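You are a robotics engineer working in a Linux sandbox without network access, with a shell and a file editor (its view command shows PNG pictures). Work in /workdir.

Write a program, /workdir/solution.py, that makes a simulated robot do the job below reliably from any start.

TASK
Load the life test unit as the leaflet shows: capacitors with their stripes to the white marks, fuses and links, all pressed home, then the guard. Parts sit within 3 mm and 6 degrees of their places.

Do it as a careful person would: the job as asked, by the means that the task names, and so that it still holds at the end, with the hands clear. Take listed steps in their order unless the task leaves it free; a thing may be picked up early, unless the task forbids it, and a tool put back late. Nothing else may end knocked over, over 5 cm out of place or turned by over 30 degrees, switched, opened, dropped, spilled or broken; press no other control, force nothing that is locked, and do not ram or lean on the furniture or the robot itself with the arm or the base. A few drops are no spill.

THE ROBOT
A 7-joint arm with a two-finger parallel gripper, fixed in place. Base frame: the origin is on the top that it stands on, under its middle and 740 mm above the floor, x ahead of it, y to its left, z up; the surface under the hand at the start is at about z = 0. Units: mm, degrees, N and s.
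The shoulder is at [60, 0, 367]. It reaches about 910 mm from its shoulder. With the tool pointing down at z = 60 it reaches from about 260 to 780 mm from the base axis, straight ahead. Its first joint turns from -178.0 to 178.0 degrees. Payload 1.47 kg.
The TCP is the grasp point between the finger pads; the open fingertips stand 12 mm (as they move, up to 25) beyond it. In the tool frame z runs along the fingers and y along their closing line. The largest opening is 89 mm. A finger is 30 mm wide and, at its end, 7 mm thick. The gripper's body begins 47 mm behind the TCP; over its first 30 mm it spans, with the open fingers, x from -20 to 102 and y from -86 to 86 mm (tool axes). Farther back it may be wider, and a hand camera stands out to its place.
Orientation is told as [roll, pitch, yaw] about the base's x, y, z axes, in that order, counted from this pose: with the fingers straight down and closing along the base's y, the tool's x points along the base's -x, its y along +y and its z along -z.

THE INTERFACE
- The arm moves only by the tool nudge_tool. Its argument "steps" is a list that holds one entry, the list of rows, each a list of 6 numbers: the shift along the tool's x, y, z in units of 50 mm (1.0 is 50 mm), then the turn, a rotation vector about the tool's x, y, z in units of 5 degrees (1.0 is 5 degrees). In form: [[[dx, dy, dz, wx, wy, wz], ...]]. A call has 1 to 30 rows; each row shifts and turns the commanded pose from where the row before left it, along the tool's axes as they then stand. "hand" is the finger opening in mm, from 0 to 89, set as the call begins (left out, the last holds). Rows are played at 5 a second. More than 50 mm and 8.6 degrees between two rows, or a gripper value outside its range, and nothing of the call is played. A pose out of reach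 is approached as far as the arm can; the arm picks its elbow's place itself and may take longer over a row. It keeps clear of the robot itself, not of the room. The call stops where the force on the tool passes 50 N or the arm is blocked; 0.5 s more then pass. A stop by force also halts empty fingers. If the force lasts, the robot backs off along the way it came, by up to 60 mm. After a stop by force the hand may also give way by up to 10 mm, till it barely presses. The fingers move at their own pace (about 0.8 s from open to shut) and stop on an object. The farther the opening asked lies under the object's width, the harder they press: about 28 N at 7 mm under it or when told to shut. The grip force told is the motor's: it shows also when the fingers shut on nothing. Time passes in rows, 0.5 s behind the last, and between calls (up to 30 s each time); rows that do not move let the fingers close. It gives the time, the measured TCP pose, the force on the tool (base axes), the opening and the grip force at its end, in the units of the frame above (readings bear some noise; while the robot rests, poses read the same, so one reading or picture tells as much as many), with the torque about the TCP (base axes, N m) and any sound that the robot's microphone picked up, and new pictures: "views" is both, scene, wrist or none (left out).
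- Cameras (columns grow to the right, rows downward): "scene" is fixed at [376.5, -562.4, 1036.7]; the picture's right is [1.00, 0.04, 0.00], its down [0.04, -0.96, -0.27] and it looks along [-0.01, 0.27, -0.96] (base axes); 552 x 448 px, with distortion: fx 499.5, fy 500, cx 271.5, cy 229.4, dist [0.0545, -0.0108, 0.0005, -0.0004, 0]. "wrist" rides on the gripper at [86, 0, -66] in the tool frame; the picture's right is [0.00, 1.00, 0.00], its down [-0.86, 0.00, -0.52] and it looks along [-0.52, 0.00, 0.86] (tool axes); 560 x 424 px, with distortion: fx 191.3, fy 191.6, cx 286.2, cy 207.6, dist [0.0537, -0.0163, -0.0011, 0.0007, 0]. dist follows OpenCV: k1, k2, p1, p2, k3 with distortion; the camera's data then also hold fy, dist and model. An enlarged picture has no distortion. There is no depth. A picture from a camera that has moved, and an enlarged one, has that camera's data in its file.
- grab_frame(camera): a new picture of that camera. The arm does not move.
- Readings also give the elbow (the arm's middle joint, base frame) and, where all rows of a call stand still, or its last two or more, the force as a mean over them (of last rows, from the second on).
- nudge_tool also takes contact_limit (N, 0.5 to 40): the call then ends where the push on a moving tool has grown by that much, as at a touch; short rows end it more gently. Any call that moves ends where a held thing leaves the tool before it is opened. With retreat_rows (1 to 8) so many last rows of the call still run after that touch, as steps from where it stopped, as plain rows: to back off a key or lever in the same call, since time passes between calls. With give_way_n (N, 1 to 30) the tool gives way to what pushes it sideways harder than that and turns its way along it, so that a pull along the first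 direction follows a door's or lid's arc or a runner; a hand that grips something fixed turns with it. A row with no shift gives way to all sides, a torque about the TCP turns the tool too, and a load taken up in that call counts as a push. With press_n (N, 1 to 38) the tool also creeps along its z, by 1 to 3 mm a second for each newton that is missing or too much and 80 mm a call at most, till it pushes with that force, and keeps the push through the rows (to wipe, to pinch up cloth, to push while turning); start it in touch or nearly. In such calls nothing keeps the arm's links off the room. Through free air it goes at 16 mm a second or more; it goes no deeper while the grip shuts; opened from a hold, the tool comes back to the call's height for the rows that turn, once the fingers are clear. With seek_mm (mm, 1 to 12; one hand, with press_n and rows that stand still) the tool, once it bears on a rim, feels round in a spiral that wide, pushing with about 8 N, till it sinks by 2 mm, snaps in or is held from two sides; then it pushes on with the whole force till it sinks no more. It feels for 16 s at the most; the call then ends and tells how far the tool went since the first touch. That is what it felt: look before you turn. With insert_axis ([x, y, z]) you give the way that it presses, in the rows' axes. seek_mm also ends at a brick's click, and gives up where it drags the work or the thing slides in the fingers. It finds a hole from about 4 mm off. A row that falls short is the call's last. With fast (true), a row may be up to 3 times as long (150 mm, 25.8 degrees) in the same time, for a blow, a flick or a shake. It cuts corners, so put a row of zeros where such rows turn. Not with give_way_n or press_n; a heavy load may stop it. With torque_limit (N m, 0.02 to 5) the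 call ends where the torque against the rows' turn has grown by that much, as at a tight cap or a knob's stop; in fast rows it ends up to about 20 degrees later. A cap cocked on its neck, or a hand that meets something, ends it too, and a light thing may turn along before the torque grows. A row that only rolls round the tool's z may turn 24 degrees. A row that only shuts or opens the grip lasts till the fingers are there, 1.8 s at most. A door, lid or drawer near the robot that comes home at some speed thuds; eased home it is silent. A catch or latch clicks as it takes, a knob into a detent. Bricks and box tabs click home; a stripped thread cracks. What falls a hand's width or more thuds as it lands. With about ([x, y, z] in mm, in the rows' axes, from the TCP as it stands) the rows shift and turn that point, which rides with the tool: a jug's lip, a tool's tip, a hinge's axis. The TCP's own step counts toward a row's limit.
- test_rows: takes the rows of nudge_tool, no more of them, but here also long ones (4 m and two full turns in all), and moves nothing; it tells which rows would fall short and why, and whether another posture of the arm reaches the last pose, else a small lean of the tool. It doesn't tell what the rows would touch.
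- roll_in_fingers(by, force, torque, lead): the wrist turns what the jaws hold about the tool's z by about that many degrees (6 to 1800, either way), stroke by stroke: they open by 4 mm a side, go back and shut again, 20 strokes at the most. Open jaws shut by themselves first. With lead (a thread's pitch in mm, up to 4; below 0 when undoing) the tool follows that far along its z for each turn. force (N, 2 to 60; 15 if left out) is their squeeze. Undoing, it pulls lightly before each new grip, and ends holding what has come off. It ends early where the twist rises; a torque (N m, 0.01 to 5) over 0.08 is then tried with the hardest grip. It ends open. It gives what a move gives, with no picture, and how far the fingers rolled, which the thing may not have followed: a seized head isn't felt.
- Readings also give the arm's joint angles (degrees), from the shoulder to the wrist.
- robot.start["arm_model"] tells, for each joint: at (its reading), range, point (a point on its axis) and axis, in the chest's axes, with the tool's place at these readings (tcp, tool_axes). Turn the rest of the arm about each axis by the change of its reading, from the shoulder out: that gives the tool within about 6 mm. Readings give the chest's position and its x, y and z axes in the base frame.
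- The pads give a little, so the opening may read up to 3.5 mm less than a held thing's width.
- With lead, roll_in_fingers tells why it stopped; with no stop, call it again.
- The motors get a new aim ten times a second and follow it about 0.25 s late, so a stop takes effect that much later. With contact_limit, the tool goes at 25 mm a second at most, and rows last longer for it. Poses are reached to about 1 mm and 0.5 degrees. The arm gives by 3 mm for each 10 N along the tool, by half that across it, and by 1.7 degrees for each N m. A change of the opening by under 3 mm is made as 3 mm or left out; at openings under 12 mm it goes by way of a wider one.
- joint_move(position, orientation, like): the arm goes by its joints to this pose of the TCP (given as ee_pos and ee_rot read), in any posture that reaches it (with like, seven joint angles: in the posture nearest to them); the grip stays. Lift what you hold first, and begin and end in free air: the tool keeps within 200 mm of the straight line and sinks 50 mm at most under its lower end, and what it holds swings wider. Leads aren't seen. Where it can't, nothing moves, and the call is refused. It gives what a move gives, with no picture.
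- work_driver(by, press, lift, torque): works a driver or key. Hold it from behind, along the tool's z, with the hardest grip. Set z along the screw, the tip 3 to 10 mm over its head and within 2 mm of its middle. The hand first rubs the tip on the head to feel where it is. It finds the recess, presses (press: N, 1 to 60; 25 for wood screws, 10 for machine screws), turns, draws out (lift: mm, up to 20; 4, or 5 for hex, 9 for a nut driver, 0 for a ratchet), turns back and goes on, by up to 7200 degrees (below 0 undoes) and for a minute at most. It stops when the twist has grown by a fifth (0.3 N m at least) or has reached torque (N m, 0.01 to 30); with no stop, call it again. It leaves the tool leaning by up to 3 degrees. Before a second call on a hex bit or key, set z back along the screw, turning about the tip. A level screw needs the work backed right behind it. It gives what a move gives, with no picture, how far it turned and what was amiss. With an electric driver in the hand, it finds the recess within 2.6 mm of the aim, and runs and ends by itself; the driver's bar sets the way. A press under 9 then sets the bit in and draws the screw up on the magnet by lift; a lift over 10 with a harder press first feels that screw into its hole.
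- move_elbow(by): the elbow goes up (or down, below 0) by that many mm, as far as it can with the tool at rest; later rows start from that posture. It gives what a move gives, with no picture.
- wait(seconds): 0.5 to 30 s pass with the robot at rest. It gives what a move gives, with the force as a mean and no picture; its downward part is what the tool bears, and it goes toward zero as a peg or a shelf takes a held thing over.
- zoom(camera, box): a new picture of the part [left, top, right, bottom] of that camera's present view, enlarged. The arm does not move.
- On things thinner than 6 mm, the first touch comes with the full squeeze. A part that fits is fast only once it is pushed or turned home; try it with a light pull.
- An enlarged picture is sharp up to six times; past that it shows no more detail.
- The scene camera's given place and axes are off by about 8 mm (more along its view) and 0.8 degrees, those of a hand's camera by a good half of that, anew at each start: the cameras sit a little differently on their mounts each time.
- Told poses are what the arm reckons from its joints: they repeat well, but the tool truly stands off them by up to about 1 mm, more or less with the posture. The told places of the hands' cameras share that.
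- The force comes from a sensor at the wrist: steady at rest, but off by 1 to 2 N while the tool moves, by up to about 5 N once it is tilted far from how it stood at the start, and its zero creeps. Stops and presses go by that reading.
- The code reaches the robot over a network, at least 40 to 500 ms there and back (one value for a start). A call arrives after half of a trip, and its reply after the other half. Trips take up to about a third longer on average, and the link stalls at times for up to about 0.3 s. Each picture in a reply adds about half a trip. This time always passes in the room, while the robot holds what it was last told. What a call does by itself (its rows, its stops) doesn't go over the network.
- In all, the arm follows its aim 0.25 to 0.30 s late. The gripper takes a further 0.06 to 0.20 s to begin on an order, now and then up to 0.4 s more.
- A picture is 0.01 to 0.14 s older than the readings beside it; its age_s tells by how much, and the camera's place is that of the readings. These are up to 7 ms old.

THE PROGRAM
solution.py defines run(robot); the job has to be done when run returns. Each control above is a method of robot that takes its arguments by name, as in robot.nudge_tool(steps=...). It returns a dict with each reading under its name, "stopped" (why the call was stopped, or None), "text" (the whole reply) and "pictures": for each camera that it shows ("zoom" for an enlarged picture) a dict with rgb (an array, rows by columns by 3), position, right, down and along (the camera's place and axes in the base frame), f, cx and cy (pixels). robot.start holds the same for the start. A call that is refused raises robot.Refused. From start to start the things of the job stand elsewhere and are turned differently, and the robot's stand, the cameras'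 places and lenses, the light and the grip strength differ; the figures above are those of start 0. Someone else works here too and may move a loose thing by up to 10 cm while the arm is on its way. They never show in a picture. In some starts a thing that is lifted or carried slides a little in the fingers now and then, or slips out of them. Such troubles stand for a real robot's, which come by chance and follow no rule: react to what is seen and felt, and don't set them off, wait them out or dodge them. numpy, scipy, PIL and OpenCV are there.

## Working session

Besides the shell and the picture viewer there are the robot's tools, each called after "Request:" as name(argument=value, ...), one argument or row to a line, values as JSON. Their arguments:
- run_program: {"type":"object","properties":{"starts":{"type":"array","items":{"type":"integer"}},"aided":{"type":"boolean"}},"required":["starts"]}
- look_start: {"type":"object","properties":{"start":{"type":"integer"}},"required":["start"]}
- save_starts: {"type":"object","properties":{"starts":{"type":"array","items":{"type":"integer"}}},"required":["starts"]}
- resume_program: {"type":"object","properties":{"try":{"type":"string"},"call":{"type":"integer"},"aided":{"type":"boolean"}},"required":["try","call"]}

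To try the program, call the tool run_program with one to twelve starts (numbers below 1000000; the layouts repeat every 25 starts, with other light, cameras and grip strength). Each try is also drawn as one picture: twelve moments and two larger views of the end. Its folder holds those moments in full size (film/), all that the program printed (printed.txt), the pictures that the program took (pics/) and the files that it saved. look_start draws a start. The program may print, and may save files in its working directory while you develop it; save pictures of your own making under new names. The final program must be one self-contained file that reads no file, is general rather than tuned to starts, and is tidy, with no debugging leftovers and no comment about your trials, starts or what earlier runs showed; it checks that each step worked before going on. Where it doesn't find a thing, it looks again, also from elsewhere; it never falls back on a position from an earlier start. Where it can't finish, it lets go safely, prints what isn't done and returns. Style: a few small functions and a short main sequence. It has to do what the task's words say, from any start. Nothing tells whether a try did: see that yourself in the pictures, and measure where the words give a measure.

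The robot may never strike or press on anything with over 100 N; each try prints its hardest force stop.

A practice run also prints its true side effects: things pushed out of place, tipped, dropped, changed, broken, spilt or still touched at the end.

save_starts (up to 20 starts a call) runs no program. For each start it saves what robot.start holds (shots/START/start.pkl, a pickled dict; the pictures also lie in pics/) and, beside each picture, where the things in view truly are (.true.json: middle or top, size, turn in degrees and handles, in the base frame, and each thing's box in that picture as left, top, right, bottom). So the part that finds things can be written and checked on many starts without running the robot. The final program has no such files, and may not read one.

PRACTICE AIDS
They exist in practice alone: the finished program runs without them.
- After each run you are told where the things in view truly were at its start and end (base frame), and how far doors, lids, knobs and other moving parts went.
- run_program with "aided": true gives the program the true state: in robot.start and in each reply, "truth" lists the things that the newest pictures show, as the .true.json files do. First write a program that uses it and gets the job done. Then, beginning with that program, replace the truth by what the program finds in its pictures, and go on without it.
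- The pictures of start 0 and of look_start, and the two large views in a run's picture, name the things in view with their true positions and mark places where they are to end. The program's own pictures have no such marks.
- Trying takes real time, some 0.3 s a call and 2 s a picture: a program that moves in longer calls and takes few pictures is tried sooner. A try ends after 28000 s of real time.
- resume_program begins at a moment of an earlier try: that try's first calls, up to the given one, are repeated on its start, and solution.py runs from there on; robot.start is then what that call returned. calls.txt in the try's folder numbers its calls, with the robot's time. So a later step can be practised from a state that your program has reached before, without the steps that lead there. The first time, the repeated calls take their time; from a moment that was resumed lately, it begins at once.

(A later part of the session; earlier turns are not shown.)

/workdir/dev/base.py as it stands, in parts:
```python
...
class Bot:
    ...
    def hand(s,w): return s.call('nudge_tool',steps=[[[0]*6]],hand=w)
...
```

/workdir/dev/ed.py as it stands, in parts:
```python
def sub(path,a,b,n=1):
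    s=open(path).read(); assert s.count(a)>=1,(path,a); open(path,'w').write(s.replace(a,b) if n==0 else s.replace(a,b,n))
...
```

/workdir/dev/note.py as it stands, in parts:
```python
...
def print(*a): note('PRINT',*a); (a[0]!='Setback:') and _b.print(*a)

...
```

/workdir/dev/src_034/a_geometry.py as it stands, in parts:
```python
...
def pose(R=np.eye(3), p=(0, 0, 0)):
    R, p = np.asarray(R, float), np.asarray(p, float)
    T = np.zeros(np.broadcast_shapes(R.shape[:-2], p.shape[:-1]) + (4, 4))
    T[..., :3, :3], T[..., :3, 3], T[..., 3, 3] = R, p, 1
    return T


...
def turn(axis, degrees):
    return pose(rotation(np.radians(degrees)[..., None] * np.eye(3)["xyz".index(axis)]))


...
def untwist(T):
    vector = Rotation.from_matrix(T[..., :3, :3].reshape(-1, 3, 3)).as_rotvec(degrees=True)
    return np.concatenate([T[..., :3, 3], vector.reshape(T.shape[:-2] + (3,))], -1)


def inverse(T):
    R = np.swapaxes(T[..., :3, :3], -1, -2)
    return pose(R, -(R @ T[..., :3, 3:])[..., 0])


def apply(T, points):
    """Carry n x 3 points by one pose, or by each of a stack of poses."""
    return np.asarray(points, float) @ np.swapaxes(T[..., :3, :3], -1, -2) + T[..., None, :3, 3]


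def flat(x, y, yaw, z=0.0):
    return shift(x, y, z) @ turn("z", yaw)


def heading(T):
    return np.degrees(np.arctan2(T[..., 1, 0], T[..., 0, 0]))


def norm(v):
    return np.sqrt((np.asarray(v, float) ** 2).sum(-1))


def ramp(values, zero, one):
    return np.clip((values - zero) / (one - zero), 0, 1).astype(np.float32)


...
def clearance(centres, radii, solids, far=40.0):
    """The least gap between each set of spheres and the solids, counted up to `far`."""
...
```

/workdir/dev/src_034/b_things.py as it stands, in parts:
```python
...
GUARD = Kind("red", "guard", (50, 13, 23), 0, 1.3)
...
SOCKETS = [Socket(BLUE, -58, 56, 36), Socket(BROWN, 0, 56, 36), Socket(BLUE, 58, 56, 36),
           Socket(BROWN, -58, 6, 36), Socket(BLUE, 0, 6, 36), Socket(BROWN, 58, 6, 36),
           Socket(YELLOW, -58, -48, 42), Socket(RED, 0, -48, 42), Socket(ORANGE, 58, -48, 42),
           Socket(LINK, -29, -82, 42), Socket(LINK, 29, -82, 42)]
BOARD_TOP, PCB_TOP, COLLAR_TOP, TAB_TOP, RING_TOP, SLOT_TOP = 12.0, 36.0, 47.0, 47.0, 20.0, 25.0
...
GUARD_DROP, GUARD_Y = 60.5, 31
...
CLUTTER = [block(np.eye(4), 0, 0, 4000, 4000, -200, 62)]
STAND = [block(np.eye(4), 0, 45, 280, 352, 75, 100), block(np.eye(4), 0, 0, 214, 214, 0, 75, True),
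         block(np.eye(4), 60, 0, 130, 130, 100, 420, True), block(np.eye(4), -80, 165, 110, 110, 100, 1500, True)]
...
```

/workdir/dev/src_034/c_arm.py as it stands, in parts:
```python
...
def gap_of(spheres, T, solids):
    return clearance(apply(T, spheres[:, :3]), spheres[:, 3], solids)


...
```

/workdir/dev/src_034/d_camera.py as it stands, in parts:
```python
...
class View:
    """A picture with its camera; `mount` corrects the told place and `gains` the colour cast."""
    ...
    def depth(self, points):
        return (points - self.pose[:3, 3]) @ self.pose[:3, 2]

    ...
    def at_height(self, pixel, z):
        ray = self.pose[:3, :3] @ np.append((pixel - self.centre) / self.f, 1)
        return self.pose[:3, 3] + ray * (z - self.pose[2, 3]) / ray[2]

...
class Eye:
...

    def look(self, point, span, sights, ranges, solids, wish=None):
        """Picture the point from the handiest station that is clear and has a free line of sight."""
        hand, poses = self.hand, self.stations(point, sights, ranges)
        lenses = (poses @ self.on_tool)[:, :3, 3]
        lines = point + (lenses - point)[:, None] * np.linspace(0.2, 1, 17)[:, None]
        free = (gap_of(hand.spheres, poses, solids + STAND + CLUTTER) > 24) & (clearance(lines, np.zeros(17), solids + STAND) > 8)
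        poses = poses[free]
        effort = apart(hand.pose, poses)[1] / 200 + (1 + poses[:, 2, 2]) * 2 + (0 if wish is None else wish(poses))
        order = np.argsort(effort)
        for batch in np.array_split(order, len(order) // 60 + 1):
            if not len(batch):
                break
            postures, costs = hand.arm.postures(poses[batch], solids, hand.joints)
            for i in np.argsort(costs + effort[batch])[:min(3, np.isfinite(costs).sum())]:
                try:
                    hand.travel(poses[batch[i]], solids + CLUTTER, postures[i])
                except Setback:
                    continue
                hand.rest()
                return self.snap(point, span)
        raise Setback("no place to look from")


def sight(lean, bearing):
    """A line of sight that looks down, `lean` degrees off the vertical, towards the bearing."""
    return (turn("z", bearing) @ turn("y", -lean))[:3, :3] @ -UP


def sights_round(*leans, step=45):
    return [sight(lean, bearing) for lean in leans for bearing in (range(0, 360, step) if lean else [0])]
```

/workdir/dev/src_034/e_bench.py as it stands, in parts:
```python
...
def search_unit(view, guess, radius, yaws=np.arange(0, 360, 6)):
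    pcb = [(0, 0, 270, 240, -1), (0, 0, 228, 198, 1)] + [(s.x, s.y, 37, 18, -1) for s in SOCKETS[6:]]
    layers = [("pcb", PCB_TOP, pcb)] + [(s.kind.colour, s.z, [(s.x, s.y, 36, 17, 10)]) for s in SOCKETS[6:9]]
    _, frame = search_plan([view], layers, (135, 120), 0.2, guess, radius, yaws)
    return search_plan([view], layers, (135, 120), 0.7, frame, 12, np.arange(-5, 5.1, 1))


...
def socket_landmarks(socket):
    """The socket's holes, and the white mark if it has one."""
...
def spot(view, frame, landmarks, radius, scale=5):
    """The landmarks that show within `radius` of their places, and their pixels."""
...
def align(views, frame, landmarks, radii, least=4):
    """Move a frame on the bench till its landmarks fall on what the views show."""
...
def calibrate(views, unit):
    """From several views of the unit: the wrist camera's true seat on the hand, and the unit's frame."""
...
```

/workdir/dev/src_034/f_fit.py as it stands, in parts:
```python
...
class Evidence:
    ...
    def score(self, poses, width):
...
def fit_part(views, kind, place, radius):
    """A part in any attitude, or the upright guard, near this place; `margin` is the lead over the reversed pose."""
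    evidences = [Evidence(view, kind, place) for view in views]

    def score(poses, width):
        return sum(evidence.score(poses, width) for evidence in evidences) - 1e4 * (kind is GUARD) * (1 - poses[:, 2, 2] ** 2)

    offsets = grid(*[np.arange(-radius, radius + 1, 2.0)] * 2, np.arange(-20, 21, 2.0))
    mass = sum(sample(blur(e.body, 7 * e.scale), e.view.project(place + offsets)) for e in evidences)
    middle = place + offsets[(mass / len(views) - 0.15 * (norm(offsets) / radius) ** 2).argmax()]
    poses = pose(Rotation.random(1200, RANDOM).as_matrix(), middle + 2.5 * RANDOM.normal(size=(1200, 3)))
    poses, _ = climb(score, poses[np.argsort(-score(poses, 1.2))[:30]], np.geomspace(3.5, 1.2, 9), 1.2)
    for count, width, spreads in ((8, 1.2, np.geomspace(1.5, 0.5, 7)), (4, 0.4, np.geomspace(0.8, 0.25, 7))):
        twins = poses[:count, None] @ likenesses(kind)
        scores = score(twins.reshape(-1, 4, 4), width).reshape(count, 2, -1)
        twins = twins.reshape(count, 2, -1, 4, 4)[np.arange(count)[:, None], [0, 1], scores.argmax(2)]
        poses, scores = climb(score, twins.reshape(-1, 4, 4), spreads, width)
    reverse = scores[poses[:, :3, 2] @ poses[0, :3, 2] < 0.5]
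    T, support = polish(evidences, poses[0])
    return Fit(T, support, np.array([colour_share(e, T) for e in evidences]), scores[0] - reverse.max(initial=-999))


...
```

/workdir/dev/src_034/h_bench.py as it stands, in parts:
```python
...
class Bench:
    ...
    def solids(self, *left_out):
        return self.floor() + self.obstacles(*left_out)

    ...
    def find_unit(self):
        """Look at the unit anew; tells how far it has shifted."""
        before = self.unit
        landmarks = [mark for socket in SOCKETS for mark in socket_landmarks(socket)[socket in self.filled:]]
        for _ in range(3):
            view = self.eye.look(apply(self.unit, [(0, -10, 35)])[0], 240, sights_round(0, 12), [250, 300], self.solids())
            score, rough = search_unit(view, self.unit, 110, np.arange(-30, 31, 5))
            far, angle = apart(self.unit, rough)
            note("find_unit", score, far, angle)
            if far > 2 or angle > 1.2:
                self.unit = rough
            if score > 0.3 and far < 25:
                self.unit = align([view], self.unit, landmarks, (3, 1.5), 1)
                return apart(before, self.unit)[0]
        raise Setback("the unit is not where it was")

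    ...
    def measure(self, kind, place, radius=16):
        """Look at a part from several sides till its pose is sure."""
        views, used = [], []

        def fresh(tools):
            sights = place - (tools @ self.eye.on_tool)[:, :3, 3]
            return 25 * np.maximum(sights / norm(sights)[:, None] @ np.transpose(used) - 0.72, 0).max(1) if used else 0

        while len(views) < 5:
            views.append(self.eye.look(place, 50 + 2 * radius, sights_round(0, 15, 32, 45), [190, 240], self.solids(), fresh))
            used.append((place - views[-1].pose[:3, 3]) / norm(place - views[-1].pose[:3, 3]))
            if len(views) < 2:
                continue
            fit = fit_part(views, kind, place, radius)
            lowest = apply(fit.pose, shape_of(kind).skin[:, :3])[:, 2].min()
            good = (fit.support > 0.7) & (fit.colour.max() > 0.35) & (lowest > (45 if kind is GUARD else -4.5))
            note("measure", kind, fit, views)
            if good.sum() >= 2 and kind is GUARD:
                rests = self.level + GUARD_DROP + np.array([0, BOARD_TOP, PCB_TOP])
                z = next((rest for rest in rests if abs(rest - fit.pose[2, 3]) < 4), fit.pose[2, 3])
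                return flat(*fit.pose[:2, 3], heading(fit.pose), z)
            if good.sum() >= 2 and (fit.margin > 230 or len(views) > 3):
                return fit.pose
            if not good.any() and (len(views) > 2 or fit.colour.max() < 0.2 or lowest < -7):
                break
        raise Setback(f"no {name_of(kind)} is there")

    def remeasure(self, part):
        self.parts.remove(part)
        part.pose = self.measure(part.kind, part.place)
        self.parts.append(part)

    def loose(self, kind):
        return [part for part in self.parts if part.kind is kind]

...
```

View /workdir/runs/034_start204/film.png

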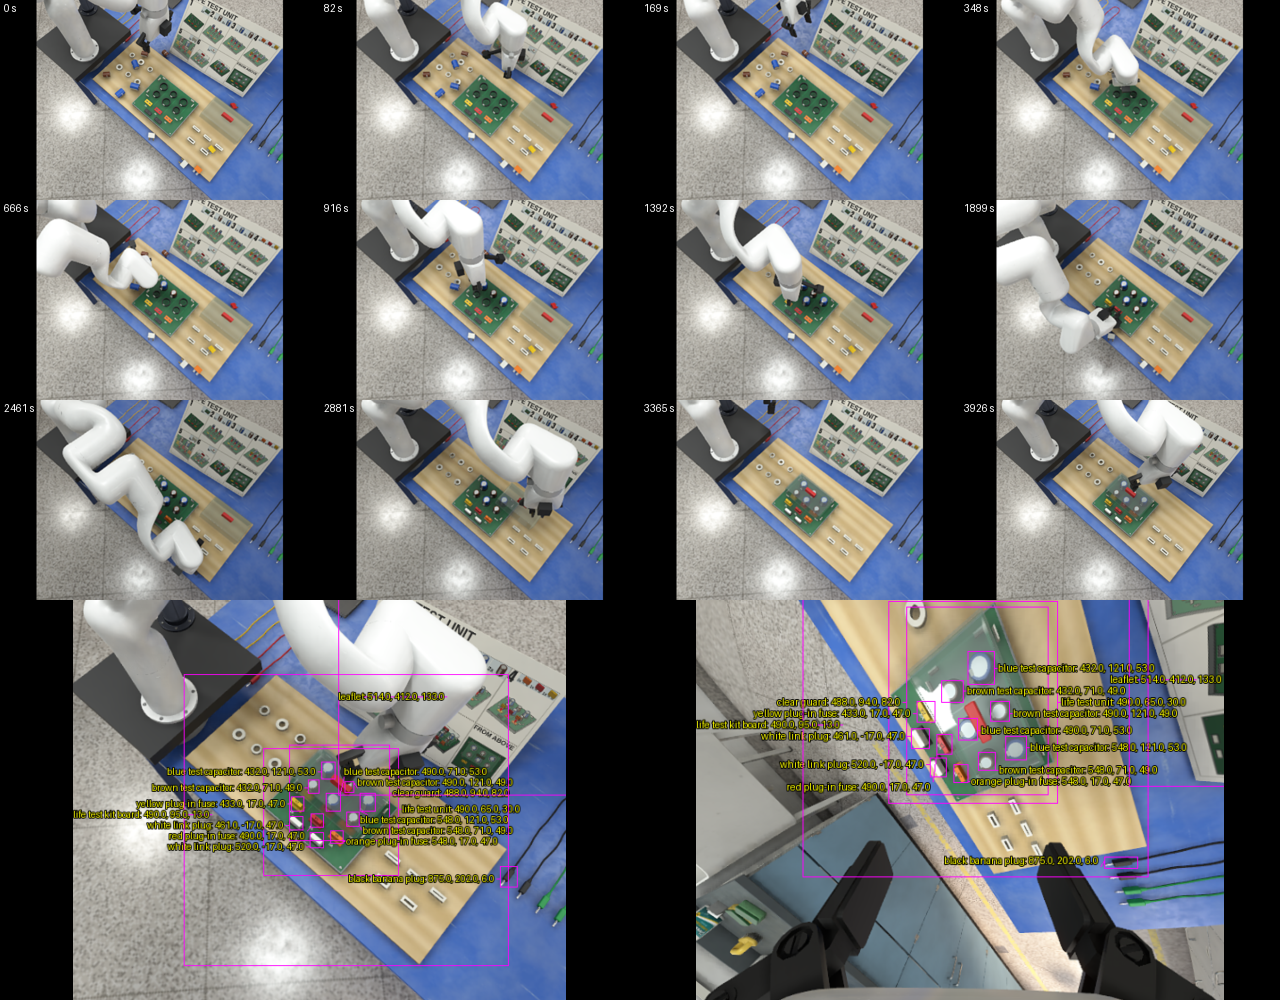

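```bash
cd /workdir; cat dev/res.py; cat dev/off.py; cat dev/lib.py | head -60; ls runs/034_start204/pics | tail -420 | grep png | head -5; awk '$2>2850 && $2<3080' runs/034_start204/calls.txt | awk '{printf "%s %s %s | ", $1,$2,$4} END{print ""}'
```

```text
def restore(robot,d,s):
    S=_pickle.load(open(d,'rb')); st=_pickle.load(open(f'/workdir/shots/{s}/start.pkl','rb')); now=robot.start
    class R:
        start=st
        def __getattr__(self,n): return getattr(robot,n)
    hand=Hand(R()); eye=Eye(hand); b=Bench(hand,eye); hand.rest(); hand.aim=hand.pose
    eye.mount,eye.gains,b.unit,b.kit,b.leaflet=S['mount'],S['gains'],S['unit'],S['kit'],S['leaf']
    b.parts=[Part([k for k in KINDS if k[:2]==t[:2]][0],T) for t,T in S['parts']]
    b.filled=[SOCKETS[i] for i in S.get('filled',[])]
    return hand,eye,b
def truth(hand,name,near):
    T=[t for t in hand.call('grab_frame',camera='scene')['truth'] if name in t['name']]
    T=min(T,key=lambda t:norm(np.array(t['centre'])-near)) if T else None
    note('TRUTH',T and {k:T[k] for k in('centre','yaw','tilt','foot_top_z')})
def shot(eye,P,span,tag): note(tag,[eye.snap(P,span)])
def steps_down(hand,n,d,limit=36,way=-UP):
    for i in range(n):
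        r=hand.call('nudge_tool',steps=[[list(way@hand.pose[:3,:3]*d/50)+[0,0,0]]+[[0]*6]*2])
        note('  step',hand.pose[:3,3].round(2),np.round(r['ft_force'],1),r['width'],r['stopped'],r.get('sound',''), 'click' in r['text'])
        if abs(r['ft_force'][2])>limit or r['stopped']: break
def restore2(robot,d,state):
    S=_pickle.load(open(f'/workdir/runs/{d}/state{state}.pkl','rb')); st=_pickle.load(open(f'/workdir/runs/{d}/start.pkl','rb'))
    class R:
        start=st
        def __getattr__(self,n): return getattr(robot,n)
    hand=Hand(R()); eye=Eye(hand); b=Bench(hand,eye); _N['t0']=1; _N['saved']=1; hand.rest(); hand.aim=hand.pose
    eye.mount,eye.gains,b.unit,b.kit,b.leaflet,b.level=S['mount'],S['gains'],S['unit'],S['kit'],S['leaf'],S.get('level',0.)
    b.parts=[Part([k for k in KINDS if k[:2]==t[:2]][0],T) for t,T in S['parts']]
    b.filled=[SOCKETS[i] for i in S.get('filled',[])]
    return hand,eye,b
exec(open('/workdir/dev/lib.py').read())
def note(*a): pass
def offline(run,state):
    S=pickle.load(open(f'/workdir/runs/{run}/state{state}.pkl','rb')); st=pickle.load(open(f'/workdir/runs/{run}/start.pkl','rb'))
    class R: start=st
    hand=Hand(R()); eye=Eye(hand); b=Bench(hand,eye)
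    eye.mount,eye.gains,b.unit,b.kit,b.leaflet,b.level=S['mount'],S['gains'],S['unit'],S['kit'],S['leaf'],S.get('level',0.)
    b.parts=[Part([k for k in KINDS if k[:2]==t[:2]][0],T) for t,T in S['parts']]
    b.filled=[SOCKETS[i] for i in S.get('filled',[])]
    return Worker(b)
import glob,pickle,json,time,os
for _f in sorted(glob.glob('/workdir/src/[a-y]_*.py')): exec(compile(open(_f).read(),_f,'exec'))
np.set_printoptions(precision=2,suppress=True,linewidth=170)
def wr(n,im): cv2.imwrite('/workdir/dev/'+n,np.ascontiguousarray(np.clip(im,0,255).astype('u1')[:,:,::-1]))
def start_of(s): return pickle.load(open(f'/workdir/shots/{s}/start.pkl','rb'))
def truth_of(s):
    return [t for t in json.load(open(f'/workdir/shots/{s}/pics/000_scene.true.json'))['things']]
def tile(ims,cols):
    ims=list(ims)
    while len(ims)%cols: ims.append(ims[0]*0)
    return np.vstack([np.hstack(ims[i:i+cols]) for i in range(0,len(ims),cols)])
def unpack(d,mount=np.eye(4),gains=1.0):
    R=d['told'][:3,:3]
    return View(dict(rgb=d['rgb'],right=R[:,0],down=R[:,1],along=R[:,2],position=d['told'][:3,3],f=d['f'],cx=d['centre'][0],cy=d['centre'][1]),mount,gains)
def data(s):
    f=sorted(glob.glob(f'/workdir/runs/*_start{s}/data.pkl'))[-1]
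    return pickle.load(open(f,'rb'))
ORDER=[GUARD,BLUE,BROWN,BLUE,BROWN,BLUE,BROWN,YELLOW,RED,ORANGE,LINK,LINK]
def overlay(view,kind,T,size=240,span=62,text=''):
    e=Evidence(view,kind,T[:3,3]); _,_,px,run=e.outline(T[None]); c=view.project(T[:3,3]); k=size/(span*e.scale)
    M=np.array([[k,0,size/2-k*c[0]],[0,k,size/2-k*c[1]]]); im=cv2.warpAffine(np.clip(view.rgb,0,255).astype('u1'),M,(size,size),flags=cv2.INTER_AREA)
    for p,r in zip(px,run):
        a,b=((p+s*r-c)*k+size/2 for s in (-.25,.25)); cv2.line(im,tuple(np.round(a*16).astype(int)),tuple(np.round(b*16).astype(int)),(0,255,0),1,cv2.LINE_AA,4)
    cv2.putText(im,text,(2,12),0,.42,(255,0,255),1,cv2.LINE_AA); return im
def centre_of(kind,T): return apply(T,[(0,0,-kind.pin_length/2 if kind is not GUARD else -24.5)])[0]
def scatter(sets,xr,yr,size=(900,640),step=(.2,.2)):
    im=np.full((size[1],size[0],3),255,'u1'); X=lambda x:((np.asarray(x)-xr[0])/(xr[1]-xr[0])*size[0]).astype(int); Y=lambda y:((yr[1]-np.asarray(y))/(yr[1]-yr[0])*size[1]).astype(int)
    for x in np.arange(np.ceil(xr[0]/step[0]),xr[1]/step[0])*step[0]: cv2.line(im,(int(X(x)),0),(int(X(x)),size[1]),(220,)*3); cv2.putText(im,f'{x:.1f}',(int(X(x)),size[1]-3),0,.4,(0,0,0))
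    for y in np.arange(np.ceil(yr[0]/step[1]),yr[1]/step[1])*step[1]: cv2.line(im,(0,int(Y(y))),(size[0],int(Y(y))),(220,)*3); cv2.putText(im,f'{y:.1f}',(0,int(Y(y))),0,.4,(0,0,0))
    for x,y,c in sets:
        for a,b in zip(X(x),Y(y)): cv2.rectangle(im,(int(a),int(b)),(int(a)+1,int(b)+1),c,-1)
    return im
def note(*a): pass
1943_zoom.png
1950_zoom.png
1953_zoom.png
1958_zoom.png
1961_zoom.png
1551 2850.8 nudge_tool | 1552 2852.2 nudge_tool | 1553 2853.5 nudge_tool | 1554 2856.2 nudge_tool | 1555 2859.0 joint_move | 1556 2860.3 wait | 1557 2860.7 zoom | 1558 2863.3 joint_move | 1559 2864.7 wait | 1560 2865.1 zoom | 1561 2867.2 joint_move | 1562 2868.5 wait | 1563 2868.9 zoom | 1564 2871.7 joint_move | 1565 2873.1 wait | 1566 2873.4 zoom | 1567 2876.1 joint_move | 1568 2877.4 wait | 1569 2877.8 zoom | 1570 2880.8 joint_move | 1571 2882.1 wait | 1572 2882.5 zoom | 1573 2884.6 joint_move | 1574 2885.9 wait | 1575 2886.2 zoom | 1576 2895.8 joint_move | 1577 2897.1 wait | 1578 2897.4 zoom | 1579 2900.7 joint_move | 1580 2902.1 wait | 1581 2902.4 zoom | 1582 2905.3 joint_move | 1583 2906.6 wait | 1584 2907.0 zoom | 1585 2909.9 joint_move | 1586 2911.2 wait | 1587 2911.6 zoom | 1588 2914.6 joint_move | 1589 2916.0 wait | 1590 2916.3 zoom | 1591 2920.6 nudge_tool | 1592 2922.9 joint_move | 1593 2924.3 wait | 1594 2924.6 zoom | 1595 2927.4 nudge_tool | 1596 2929.5 nudge_tool | 1597 2931.0 nudge_tool | 1598 2932.3 nudge_tool | 1599 2935.0 nudge_tool | 1600 2937.4 joint_move | 1601 2938.7 wait | 1602 2939.1 zoom | 1603 2941.7 joint_move | 1604 2943.0 wait | 1605 2943.4 zoom | 1606 2946.3 joint_move | 1607 2947.7 wait | 1608 2948.0 zoom | 1609 2950.8 joint_move | 1610 2952.2 wait | 1611 2952.5 zoom | 1612 2954.3 joint_move | 1613 2955.7 wait | 1614 2956.1 zoom | 1615 2958.3 joint_move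 | 1616 2959.7 wait | 1617 2960.0 zoom | 1618 2962.2 joint_move | 1619 2963.5 wait | 1620 2963.8 zoom | 1621 2973.6 joint_move | 1622 2974.9 wait | 1623 2975.3 zoom | 1624 2979.2 joint_move | 1625 2980.5 wait | 1626 2980.9 zoom | 1627 2983.6 joint_move | 1628 2985.0 wait | 1629 2985.3 zoom | 1630 2988.2 joint_move | 1631 2989.5 wait | 1632 2989.8 zoom | 1633 2992.8 joint_move | 1634 2994.2 wait | 1635 2994.6 zoom | 1636 2999.0 nudge_tool | 1637 3002.2 joint_move | 1638 3003.5 wait | 1639 3003.8 zoom | 1640 3006.5 nudge_tool | 1641 3008.6 nudge_tool | 1642 3010.1 nudge_tool | 1643 3011.4 nudge_tool | 1644 3014.2 nudge_tool | 1645 3016.7 joint_move | 1646 3018.0 wait | 1647 3018.4 zoom | 1648 3021.3 joint_move | 1649 3022.6 wait | 1650 3023.0 zoom | 1651 3025.4 joint_move | 1652 3026.8 wait | 1653 3027.1 zoom | 1654 3030.0 joint_move | 1655 3031.4 wait | 1656 3031.7 zoom | 1657 3034.6 joint_move | 1658 3036.0 wait | 1659 3036.4 zoom | 1660 3039.4 joint_move | 1661 3040.7 wait | 1662 3041.1 zoom | 1663 3043.9 joint_move | 1664 3045.2 wait | 1665 3045.6 zoom | 1666 3054.2 joint_move | 1667 3055.6 wait | 1668 3055.9 zoom | 1669 3059.3 joint_move | 1670 3060.6 wait | 1671 3061.0 zoom | 1672 3065.2 joint_move | 1673 3066.5 wait | 1674 3066.9 zoom | 1675 3072.6 nudge_tool | 1676 3074.7 joint_move | 1677 3076.1 wait | 1678 3076.4 zoom | 1679 3079.1 nudge_tool | 
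```

```bash
cd /workdir; cat > dev/cs.py <<'EOF'
import sys,glob,os,cv2,numpy as np
run,a,b=sys.argv[1],int(sys.argv[2]),int(sys.argv[3]); only=sys.argv[4] if len(sys.argv)>4 else ''
calls={int(l.split()[0]):(float(l.split()[1]),l.split()[3]) for l in open(f'runs/{run}/calls.txt') if l.split()[0].isdigit()}
fs=sorted((int(os.path.basename(f).split('_')[0]),f) for f in glob.glob(f'runs/{run}/pics/*.png'))
ims=[]
for n,f in fs:
    if a<=n<=b:
        if only and not any(calls.get(n+k,(0,''))[1]=='nudge_tool' for k in (1,-2)): continue
        im=cv2.resize(cv2.imread(f),(264,200),interpolation=cv2.INTER_AREA); cv2.putText(im,f'{n} t{calls.get(n,(0,))[0]:.0f}',(2,14),0,.5,(255,0,255),1,cv2.LINE_AA); ims.append(im)
print(len(ims)); ims=ims[:36]
while len(ims)%6: ims.append(ims[0]*0)
cv2.imwrite('dev/a.png',np.vstack([np.hstack(ims[i:i+6]) for i in range(0,len(ims),6)]))
EOF
python dev/cs.py 034_start204 1380 1830 x; ls runs/034_start204/pics | grep png | sort -n | awk -F_ '$1>1585 && $1<1605' | tr '\n' ' '; awk '$1>=1440 && $1<1556' runs/034_start204/calls.txt | awk '{printf "%s %s %s | ", $1,$2,substr($4,1,1)} END{print ""}'; awk '$1>=1675 && $1<1830' runs/034_start204/calls.txt | awk '{printf "%s %s %s | ", $1,$2,substr($4,1,1)} END{print ""}'
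```

```text
35
1587_zoom.png 1590_zoom.png 1593_zoom.png 1596_zoom.png 1599_zoom.png 1602_zoom.png 1440 2645.1 n | 1441 2646.7 n | 1442 2648.3 n | 1443 2649.7 w | 1444 2650.1 z | 1445 2652.9 j | 1446 2654.2 w | 1447 2654.6 z | 1448 2660.7 j | 1449 2662.1 w | 1450 2662.4 z | 1451 2665.8 j | 1452 2667.1 w | 1453 2667.5 z | 1454 2673.8 n | 1455 2676.0 j | 1456 2677.4 w | 1457 2677.7 z | 1458 2680.4 n | 1459 2682.5 n | 1460 2684.1 n | 1461 2686.8 n | 1462 2688.5 n | 1463 2689.8 w | 1464 2690.2 z | 1465 2692.7 j | 1466 2694.3 n | 1467 2697.0 n | 1468 2698.9 j | 1469 2700.3 w | 1470 2700.6 z | 1471 2703.2 j | 1472 2704.6 w | 1473 2704.9 z | 1474 2707.2 j | 1475 2708.6 w | 1476 2708.9 z | 1477 2711.7 j | 1478 2713.1 w | 1479 2713.4 z | 1480 2715.4 j | 1481 2716.8 w | 1482 2717.1 z | 1483 2720.1 j | 1484 2721.5 w | 1485 2721.8 z | 1486 2724.8 j | 1487 2726.1 w | 1488 2726.4 z | 1489 2735.1 j | 1490 2736.4 w | 1491 2736.7 z | 1492 2739.8 j | 1493 2741.2 w | 1494 2741.6 z | 1495 2746.4 j | 1496 2747.7 w | 1497 2748.1 z | 1498 2751.6 j | 1499 2753.0 w | 1500 2753.3 z | 1501 2756.8 j | 1502 2758.1 w | 1503 2758.4 z | 1504 2761.8 j | 1505 2763.1 w | 1506 2763.5 z | 1507 2768.2 n | 1508 2772.0 j | 1509 2773.3 w | 1510 2773.6 z | 1511 2776.4 n | 1512 2778.5 n | 1513 2780.0 n | 1514 2781.5 n | 1515 2784.2 n | 1516 2787.1 j | 1517 2788.4 w | 1518 2788.8 z | 1519 2791.7 j | 1520 2793.1 w | 1521 2793.4 z | 1522 2796.5 j | 1523 2797.8 w | 1524 2798.1 z | 1525 2801.1 j | 1526 2802.4 w | 1527 2802.8 z | 1528 2804.9 j | 1529 2806.2 w | 1530 2806.6 z | 1531 2808.7 j | 1532 2810.1 w | 1533 2810.4 z | 1534 2812.4 j | 1535 2813.8 w | 1536 2814.1 z | 1537 2822.8 j | 1538 2824.2 w | 1539 2824.5 z | 1540 2827.8 j | 1541 2829.2 w | 1542 2829.5 z | 1543 2833.6 j | 1544 2835.0 w | 1545 2835.4 z | 1546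 2839.7 n | 1547 2844.2 j | 1548 2845.6 w | 1549 2845.9 z | 1550 2848.7 n | 1551 2850.8 n | 1552 2852.2 n | 1553 2853.5 n | 1554 2856.2 n | 1555 2859.0 j | 
1675 3072.6 n | 1676 3074.7 j | 1677 3076.1 w | 1678 3076.4 z | 1679 3079.1 n | 1680 3081.2 n | 1681 3082.7 n | 1682 3084.1 n | 1683 3086.7 n | 1684 3089.7 j | 1685 3091.1 w | 1686 3091.4 z | 1687 3094.3 j | 1688 3095.7 w | 1689 3096.0 z | 1690 3098.3 j | 1691 3099.7 w | 1692 3100.1 z | 1693 3103.0 j | 1694 3104.4 w | 1695 3104.7 z | 1696 3106.9 j | 1697 3108.2 w | 1698 3108.6 z | 1699 3110.8 j | 1700 3112.1 w | 1701 3112.5 z | 1702 3114.6 j | 1703 3116.0 w | 1704 3116.3 z | 1705 3125.9 j | 1706 3127.3 w | 1707 3127.7 z | 1708 3131.0 j | 1709 3132.3 w | 1710 3132.7 z | 1711 3136.7 j | 1712 3138.0 w | 1713 3138.4 z | 1714 3143.3 n | 1715 3145.7 j | 1716 3147.0 w | 1717 3147.4 z | 1718 3150.1 n | 1719 3152.3 n | 1720 3153.9 n | 1721 3156.7 n | 1722 3158.4 n | 1723 3159.7 w | 1724 3160.1 z | 1725 3162.3 j | 1726 3163.6 w | 1727 3164.0 z | 1728 3167.1 n | 1729 3168.5 w | 1730 3170.4 n | 1731 3171.7 w | 1732 3175.8 n | 1733 3177.3 n | 1734 3178.8 n | 1735 3180.3 n | 1736 3181.8 n | 1737 3183.3 n | 1738 3184.9 n | 1739 3186.0 n | 1740 3187.5 n | 1741 3190.2 n | 1742 3191.5 w | 1743 3191.9 z | 1744 3193.5 n | 1745 3196.2 n | 1746 3199.1 j | 1747 3200.4 w | 1748 3200.8 z | 1749 3202.6 j | 1750 3204.0 w | 1751 3204.3 z | 1752 3207.2 j | 1753 3208.5 w | 1754 3208.9 z | 1755 3210.8 j | 1756 3212.2 w | 1757 3212.6 z | 1758 3214.5 j | 1759 3215.9 w | 1760 3216.3 z | 1761 3219.1 j | 1762 3220.4 w | 1763 3220.7 z | 1764 3231.2 j | 1765 3232.5 w | 1766 3232.8 z | 1767 3236.4 j | 1768 3237.8 w | 1769 3238.2 z | 1770 3242.5 j | 1771 3245.5 j | 1772 3246.8 w | 1773 3247.2 z | 1774 3250.7 j | 1775 3252.0 w | 1776 3252.3 z | 1777 3255.6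 j | 1778 3259.0 j | 1779 3260.5 w | 1780 3260.9 z | 1781 3264.5 j | 1782 3265.8 w | 1783 3266.1 z | 1784 3269.7 j | 1785 3271.1 w | 1786 3271.4 z | 1787 3273.8 j | 1788 3275.1 w | 1789 3275.5 z | 1790 3278.2 j | 1791 3279.5 w | 1792 3279.9 z | 1793 3282.7 j | 1794 3284.0 w | 1795 3284.4 z | 1796 3288.0 j | 1797 3289.3 w | 1798 3289.7 z | 1799 3293.2 j | 1800 3294.7 w | 1801 3295.0 z | 1802 3298.3 j | 1803 3299.7 w | 1804 3300.1 z | 1805 3303.3 j | 1806 3304.7 w | 1807 3305.1 z | 1808 3307.7 n | 1809 3310.4 n | 1810 3313.2 j | 1811 3314.5 w | 1812 3314.8 z | 1813 3317.7 j | 1814 3319.1 w | 1815 3319.4 z | 1816 3322.2 j | 1817 3323.6 w | 1818 3323.9 z | 1819 3326.6 j | 1820 3327.9 w | 1821 3328.3 z | 1822 3331.3 j | 1823 3332.7 w | 1824 3333.0 z | 1825 3335.2 j | 1826 3336.5 w | 1827 3336.8 z | 1828 3347.7 j | 1829 3349.1 w | 
```

View /workdir/dev/a.png

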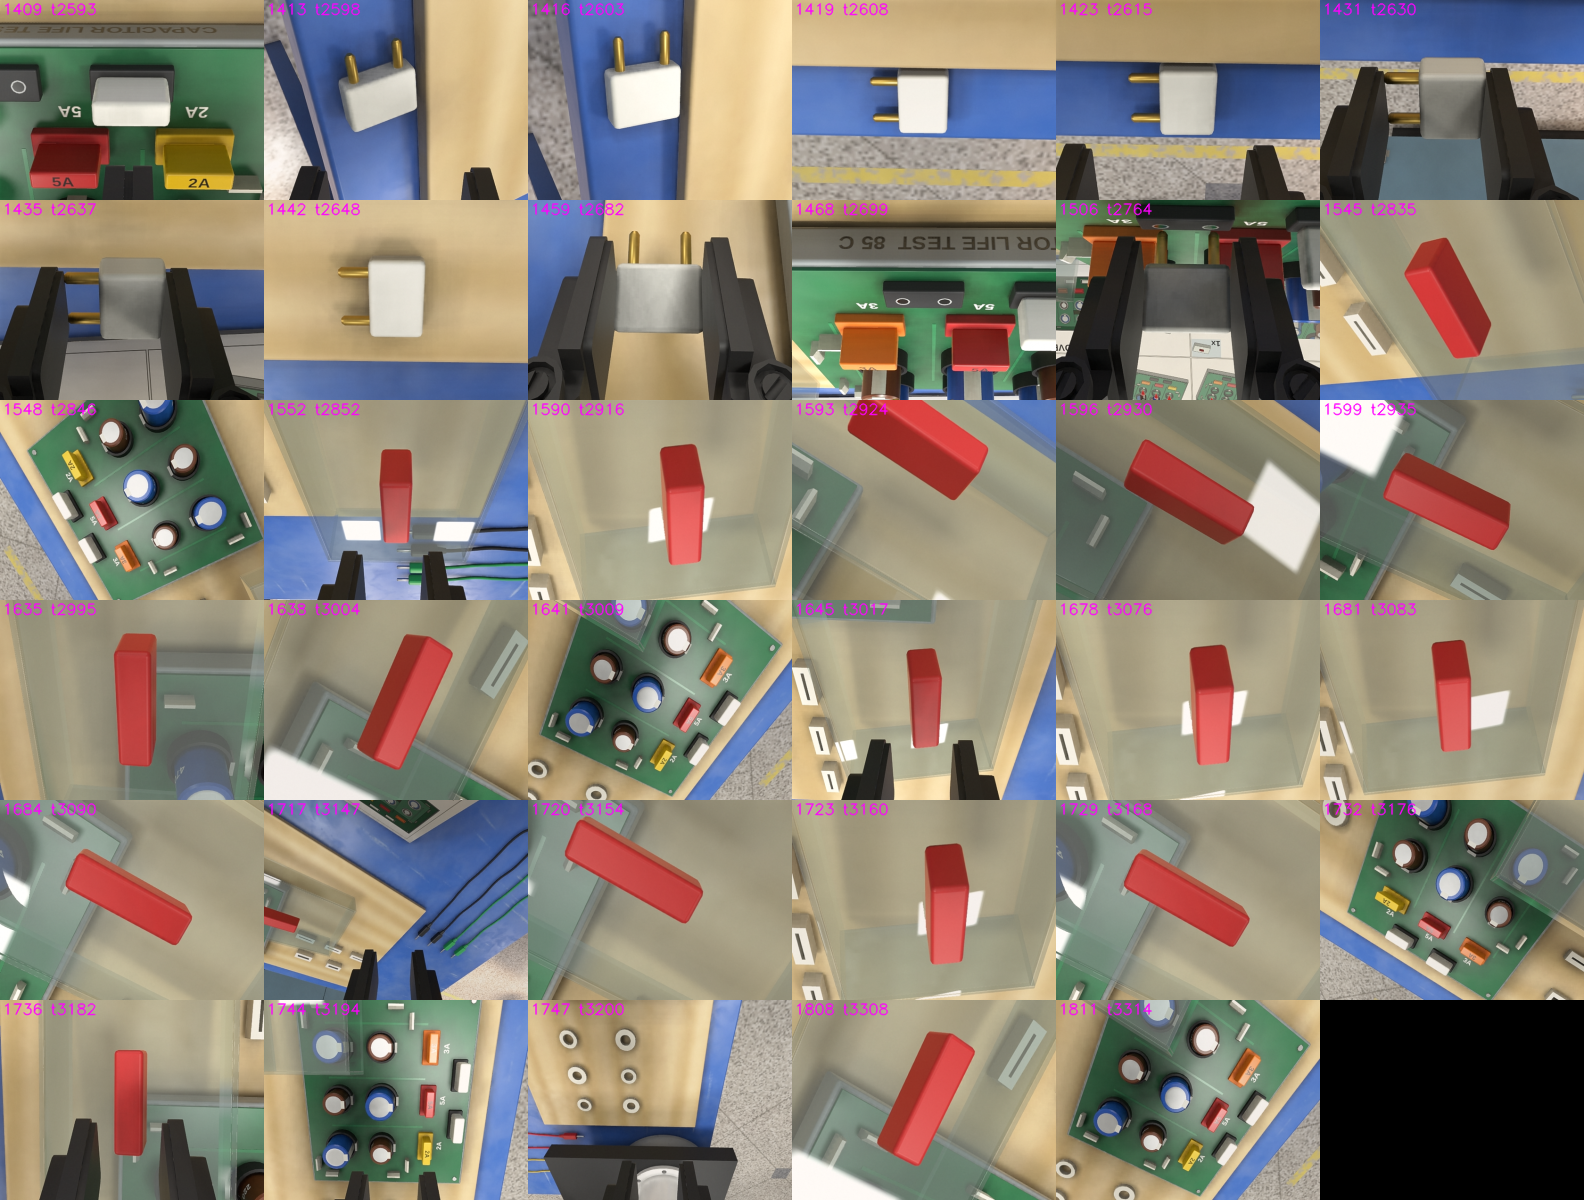

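```bash
cd /workdir; cat > dev/seq.py <<'EOF'
import sys,re
run=sys.argv[1]
L=[l.split() for l in open(f'runs/{run}/calls.txt') if l.split()[0].isdigit()]
s=''.join(l[3][0] for l in L)
# takes: n j+ w z n n n (n) ... ; surveys: (j+ w z){7,}
for m in re.finditer(r'(j+wz){7,}',s): print('survey from call',L[m.start()][0],'t',L[m.start()][1],'looks',m.group().count('z'),' before:',s[max(0,m.start()-22):m.start()])
EOF
python dev/seq.py 034_start209; head -5 runs/034_start209/calls.txt; ls runs/034_start209/pics | sort -n | head -20 | tr '\n' ' '; cat runs/034_start209/pics/$(ls runs/034_start209/pics | sort -n | grep zoom.json | head -1)
```

```text
survey from call 3 t 12.1 looks 37  before: ng
survey from call 790 t 1554.0 looks 7  before: nnnnnnnnnnnwznjwznnnnn
survey from call 831 t 1637.6 looks 7  before: wznjwzjwzjwznjjwznnnnn
survey from call 953 t 1876.5 looks 9  before: nnnnnnnnnnwznjjwznnnnn
1 1.0 s nudge_tool
2 1.5 s grab_frame
3 12.1 s joint_move
4 13.5 s wait
5 14.0 s zoom
000_scene.json 000_scene.png 000_wrist.json 000_wrist.png 002_scene.json 002_scene.png 006_zoom.json 006_zoom.png 010_zoom.json 010_zoom.png 014_zoom.json 014_zoom.png 017_zoom.json 017_zoom.png 022_zoom.json 022_zoom.png 027_zoom.json 027_zoom.png 031_zoom.json 031_zoom.png {"position": [391.4, -291.5, 314.9], "right": [0.9999, 0.0138, -0.0012], "down": [0.0135, -0.9388, 0.3442], "along": [0.0037, -0.3442, -0.9389], "f": 526.0, "cx": 280.4, "cy": 397.1, "age_s": 0.02}
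```

Request:
save_starts(
  starts=[204,209,208,202],
)

```text
shots/204: start.pkl, pics/000_scene.true.json, pics/000_wrist.true.json
shots/209: start.pkl, pics/000_scene.true.json, pics/000_wrist.true.json
shots/208: start.pkl, pics/000_scene.true.json, pics/000_wrist.true.json
shots/202: start.pkl, pics/000_scene.true.json, pics/000_wrist.true.json
```

```bash
cd /workdir; python - <<'EOF'
import glob,os,cv2,numpy as np
fs=sorted((int(os.path.basename(f).split('_')[0]),f) for f in glob.glob('runs/034_start209/pics/*zoom.png'))
ns=[n for n,f in fs]
# hover pictures: followed by a longer gap
ims=[]
for (n,f),nx in zip(fs,ns[1:]):
    if 760<=n<=1080 and (nx-n>4):
        im=cv2.resize(cv2.imread(f),(264,200),interpolation=cv2.INTER_AREA); cv2.putText(im,f'{n} +{nx-n}',(2,14),0,.5,(255,0,255),1,cv2.LINE_AA); ims.append(im)
ims=ims[:30]
while len(ims)%6: ims.append(ims[0]*0)
cv2.imwrite('dev/a.png',np.vstack([np.hstack(ims[i:i+6]) for i in range(0,len(ims),6)]))
EOF
```

```text
(no output)
```

View /workdir/dev/a.png

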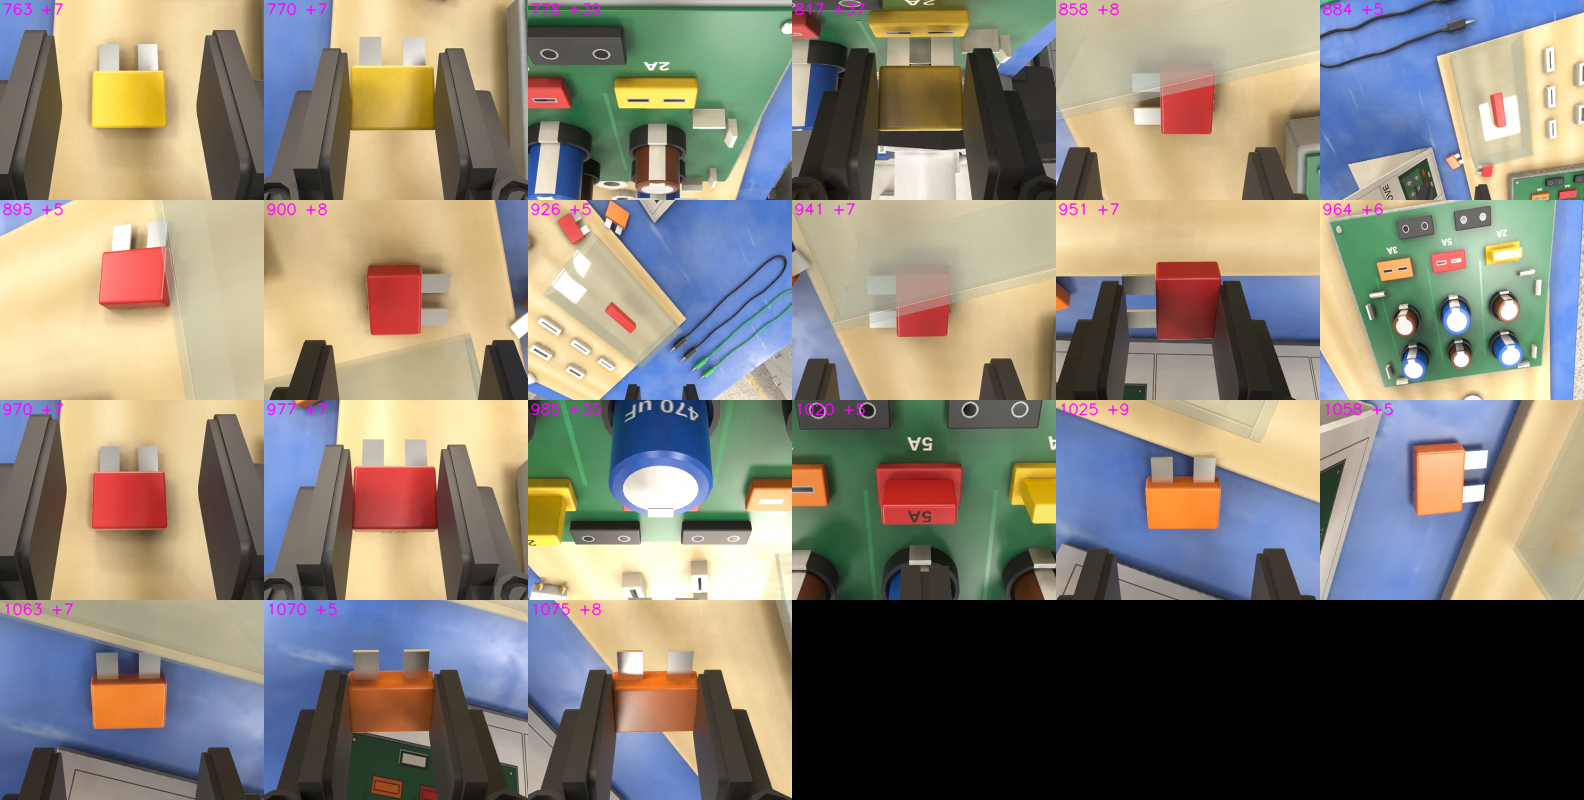

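```bash
cd /workdir; cat dev/ed.py; cat > /tmp/e.py <<'EOF'
exec(open('dev/ed.py').read())
# sight lines may pass through the clear guard
sub(D,'''    def look(self, point, span, sights, ranges, solids, wish=None):
        """Picture the point from the handiest station that is clear and has a free line of sight."""''',
'''    def look(self, point, span, sights, ranges, solids, wish=None, screens=None):
        """Picture the point from the handiest clear station where no solid, or else none of the screens, hides it."""''')
sub(D,'''        free = (gap_of(hand.spheres, poses, solids + STAND + CLUTTER) > 24) & (clearance(lines, np.zeros(17), solids + STAND) > 8)
        poses = poses[free]
''','''        in_sight = clearance(lines, np.zeros(17), (screens or solids) + STAND) > 8
        poses = poses[in_sight & (gap_of(hand.spheres, poses, solids + STAND + CLUTTER) > 24)]
''')
sub(H,'''            view = self.eye.look(apply(self.unit, [(0, -10, 35)])[0], 240, sights_round(0, 12), [250, 300], self.solids())
''','''            view = self.eye.look(apply(self.unit, [(0, -10, 35)])[0], 240, sights_round(0, 12), [250, 300], self.solids(),
                                 screens=self.solids(*self.loose(GUARD)))
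''')
# a tilted guard
sub(F,'''"""A part in any attitude, or the upright guard, near this place; `margin` is the lead over the reversed pose."""''',
'''"""A part in any attitude, or the roughly upright guard, near this place; `margin` is the lead over the reversed pose."""''')
sub(F,'''        return sum(evidence.score(poses, width) for evidence in evidences) - 1e4 * (kind is GUARD) * (1 - poses[:, 2, 2] ** 2)
''','''        tipped = ramp(np.abs(poses[:, 2, 2]), 0.7, 0) * (kind is GUARD)
        return sum(evidence.score(poses, width) for evidence in evidences) - 1e4 * tipped
''')
sub(H,'''(lowest > (45 if kind is GUARD else -4.5))''','''(lowest > (35 if kind is GUARD else -4.5))''')
sub(H,'''                rests = self.level + GUARD_DROP + np.array([0, BOARD_TOP, PCB_TOP])
                z = next((rest for rest in rests if abs(rest - fit.pose[2, 3]) < 4), fit.pose[2, 3])
                return flat(*fit.pose[:2, 3], heading(fit.pose), z)
''','''                return self.settled(fit.pose @ turn("x", 180 * (fit.pose[2, 2] < 0)))
''')
sub(H,'''    def remeasure(self, part):''','''    def settled(self, guard):
        """The guard's pose, made level where it is seen to stand on the table, the board or the unit."""
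        for z in self.level + GUARD_DROP + np.array([0, BOARD_TOP, PCB_TOP]):
            if abs(z - guard[2, 3]) < 4 and guard[2, 2] > np.cos(np.radians(3)):
                return flat(*guard[:2, 3], heading(guard), z)
        return guard

    def remeasure(self, part):''')
EOF
python /tmp/e.py; cat > dev/g1.py <<'EOF'
exec(open('/workdir/dev/lib.py').read())
def pics(run):
    return sorted((int(os.path.basename(f).split('_')[0]),f) for f in glob.glob(f'/workdir/runs/{run}/pics/*zoom.png'))
def load(f,mount=np.eye(4),gains=1.0):
    d=json.load(open(f[:-3]+'json')); d['rgb']=cv2.imread(f)[...,::-1]; return View(d,mount,gains)
def cal(run,unit):
    P=pics(run); return calibrate([load(f) for n,f in P[:5]],unit)
EOF
cat > /tmp/t.py <<'EOF'
exec(open('/workdir/dev/g1.py').read())
run='034_start204'; mount,unit,gains=cal(run,flat(490,65,0)); print(untwist(mount),untwist(unit),gains)
pickle.dump((mount,unit,gains),open('/workdir/dev/cal204.pkl','wb'))
P=dict(pics(run)); print([n for n in P if 1530<n<1850])
for n in P:
    if n>1535:
        v=load(P[n],mount,gains); c=v.at_height(v.size/2,35)
        if norm(c-apply(unit,[(0,-10,35)])[0])<12 and v.f/v.depth(c)<2.1 and v.f/v.depth(c)>1.5:
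            sc,rough=search_unit(v,unit,110,np.arange(-30,31,5))
            lm=[m for s in SOCKETS for m in socket_landmarks(s)[1:]]
            try: al=untwist(inverse(unit)@align([v],unit,lm,(3,1.5),1))[[0,1,5]]
            except Setback as e: al=e
            print(n,round(sc,2),untwist(inverse(unit)@rough)[[0,1,5]],len(spot(v,unit,lm,3)[0]),al)
EOF
export OMP_NUM_THREADS=1 OPENBLAS_NUM_THREADS=1; python /tmp/t.py
```

```text
def sub(path,a,b,n=1):
    s=open(path).read(); assert s.count(a)>=1,(path,a); open(path,'w').write(s.replace(a,b) if n==0 else s.replace(a,b,n))
def between(path,a,b,new):
    s=open(path).read(); i=s.index(a); j=s.index(b,i); open(path,'w').write(s[:i]+new+s[j:])
A,B,C,D,E,F,G,H,I,J=(__import__('glob').glob(f'/workdir/src/{c}_*.py')[0] for c in 'abcdefghij')
[ 1.55 -2.59  3.54  0.18 -0.58 -0.34] [490.19  64.28  -0.64  -0.08  -0.03  -0.05] [0.98 1.   1.04]
[1539, 1542, 1545, 1548, 1552, 1559, 1565, 1568, 1571, 1574, 1577, 1580, 1583, 1587, 1590, 1593, 1596, 1599, 1602, 1606, 1614, 1617, 1620, 1623, 1626, 1629, 1632, 1635, 1638, 1641, 1645, 1653, 1656, 1659, 1662, 1665, 1669, 1672, 1675, 1678, 1681, 1684, 1687, 1691, 1699, 1702, 1705, 1708, 1711, 1714, 1717, 1720, 1723, 1726, 1729, 1732, 1736, 1744, 1747, 1750, 1753, 1757, 1760, 1763, 1766, 1769, 1772, 1776, 1784, 1787, 1790, 1793, 1796, 1799, 1802, 1805, 1808, 1811, 1815, 1822, 1825, 1841, 1847]
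1548 0.59 [0.44 0.93 0.  ] 3 [ 0.54 -0.07 -0.01]
1565 0.56 [ 1.9   0.65 -2.  ] 2 [0.05 0.08 0.07]
1602 0.55 [-0.45  1.12  1.  ] 2 [0.45 0.11 0.01]
1614 0.51 [0.38 0.39 0.  ] 6 [ 0.51 -0.07  0.02]
1641 0.56 [0.73 0.98 0.  ] 3 [ 0.85 -0.    0.19]
1653 0.56 [ 1.14  0.59 -1.  ] 3 [ 0.24 -0.05  0.02]
1687 0.55 [0.55 1.35 0.  ] 3 [0.62 0.07 0.06]
1699 0.56 [ 1.99  0.55 -2.  ] 3 [0.17 0.01 0.09]
1732 0.55 [-0.44  0.63  1.  ] 3 [ 0.48 -0.09  0.1 ]
1744 0.53 [0.78 0.2  0.  ] 6 [ 0.77 -0.27 -0.06]
1772 0.54 [0.7  1.12 0.  ] 3 [ 0.61 -0.26  0.03]
1784 0.51 [0.37 0.13 0.  ] 6 [ 0.47 -0.26  0.02]
1811 0.55 [0.46 0.8  0.  ] 3 [ 0.44 -0.31  0.05]
```

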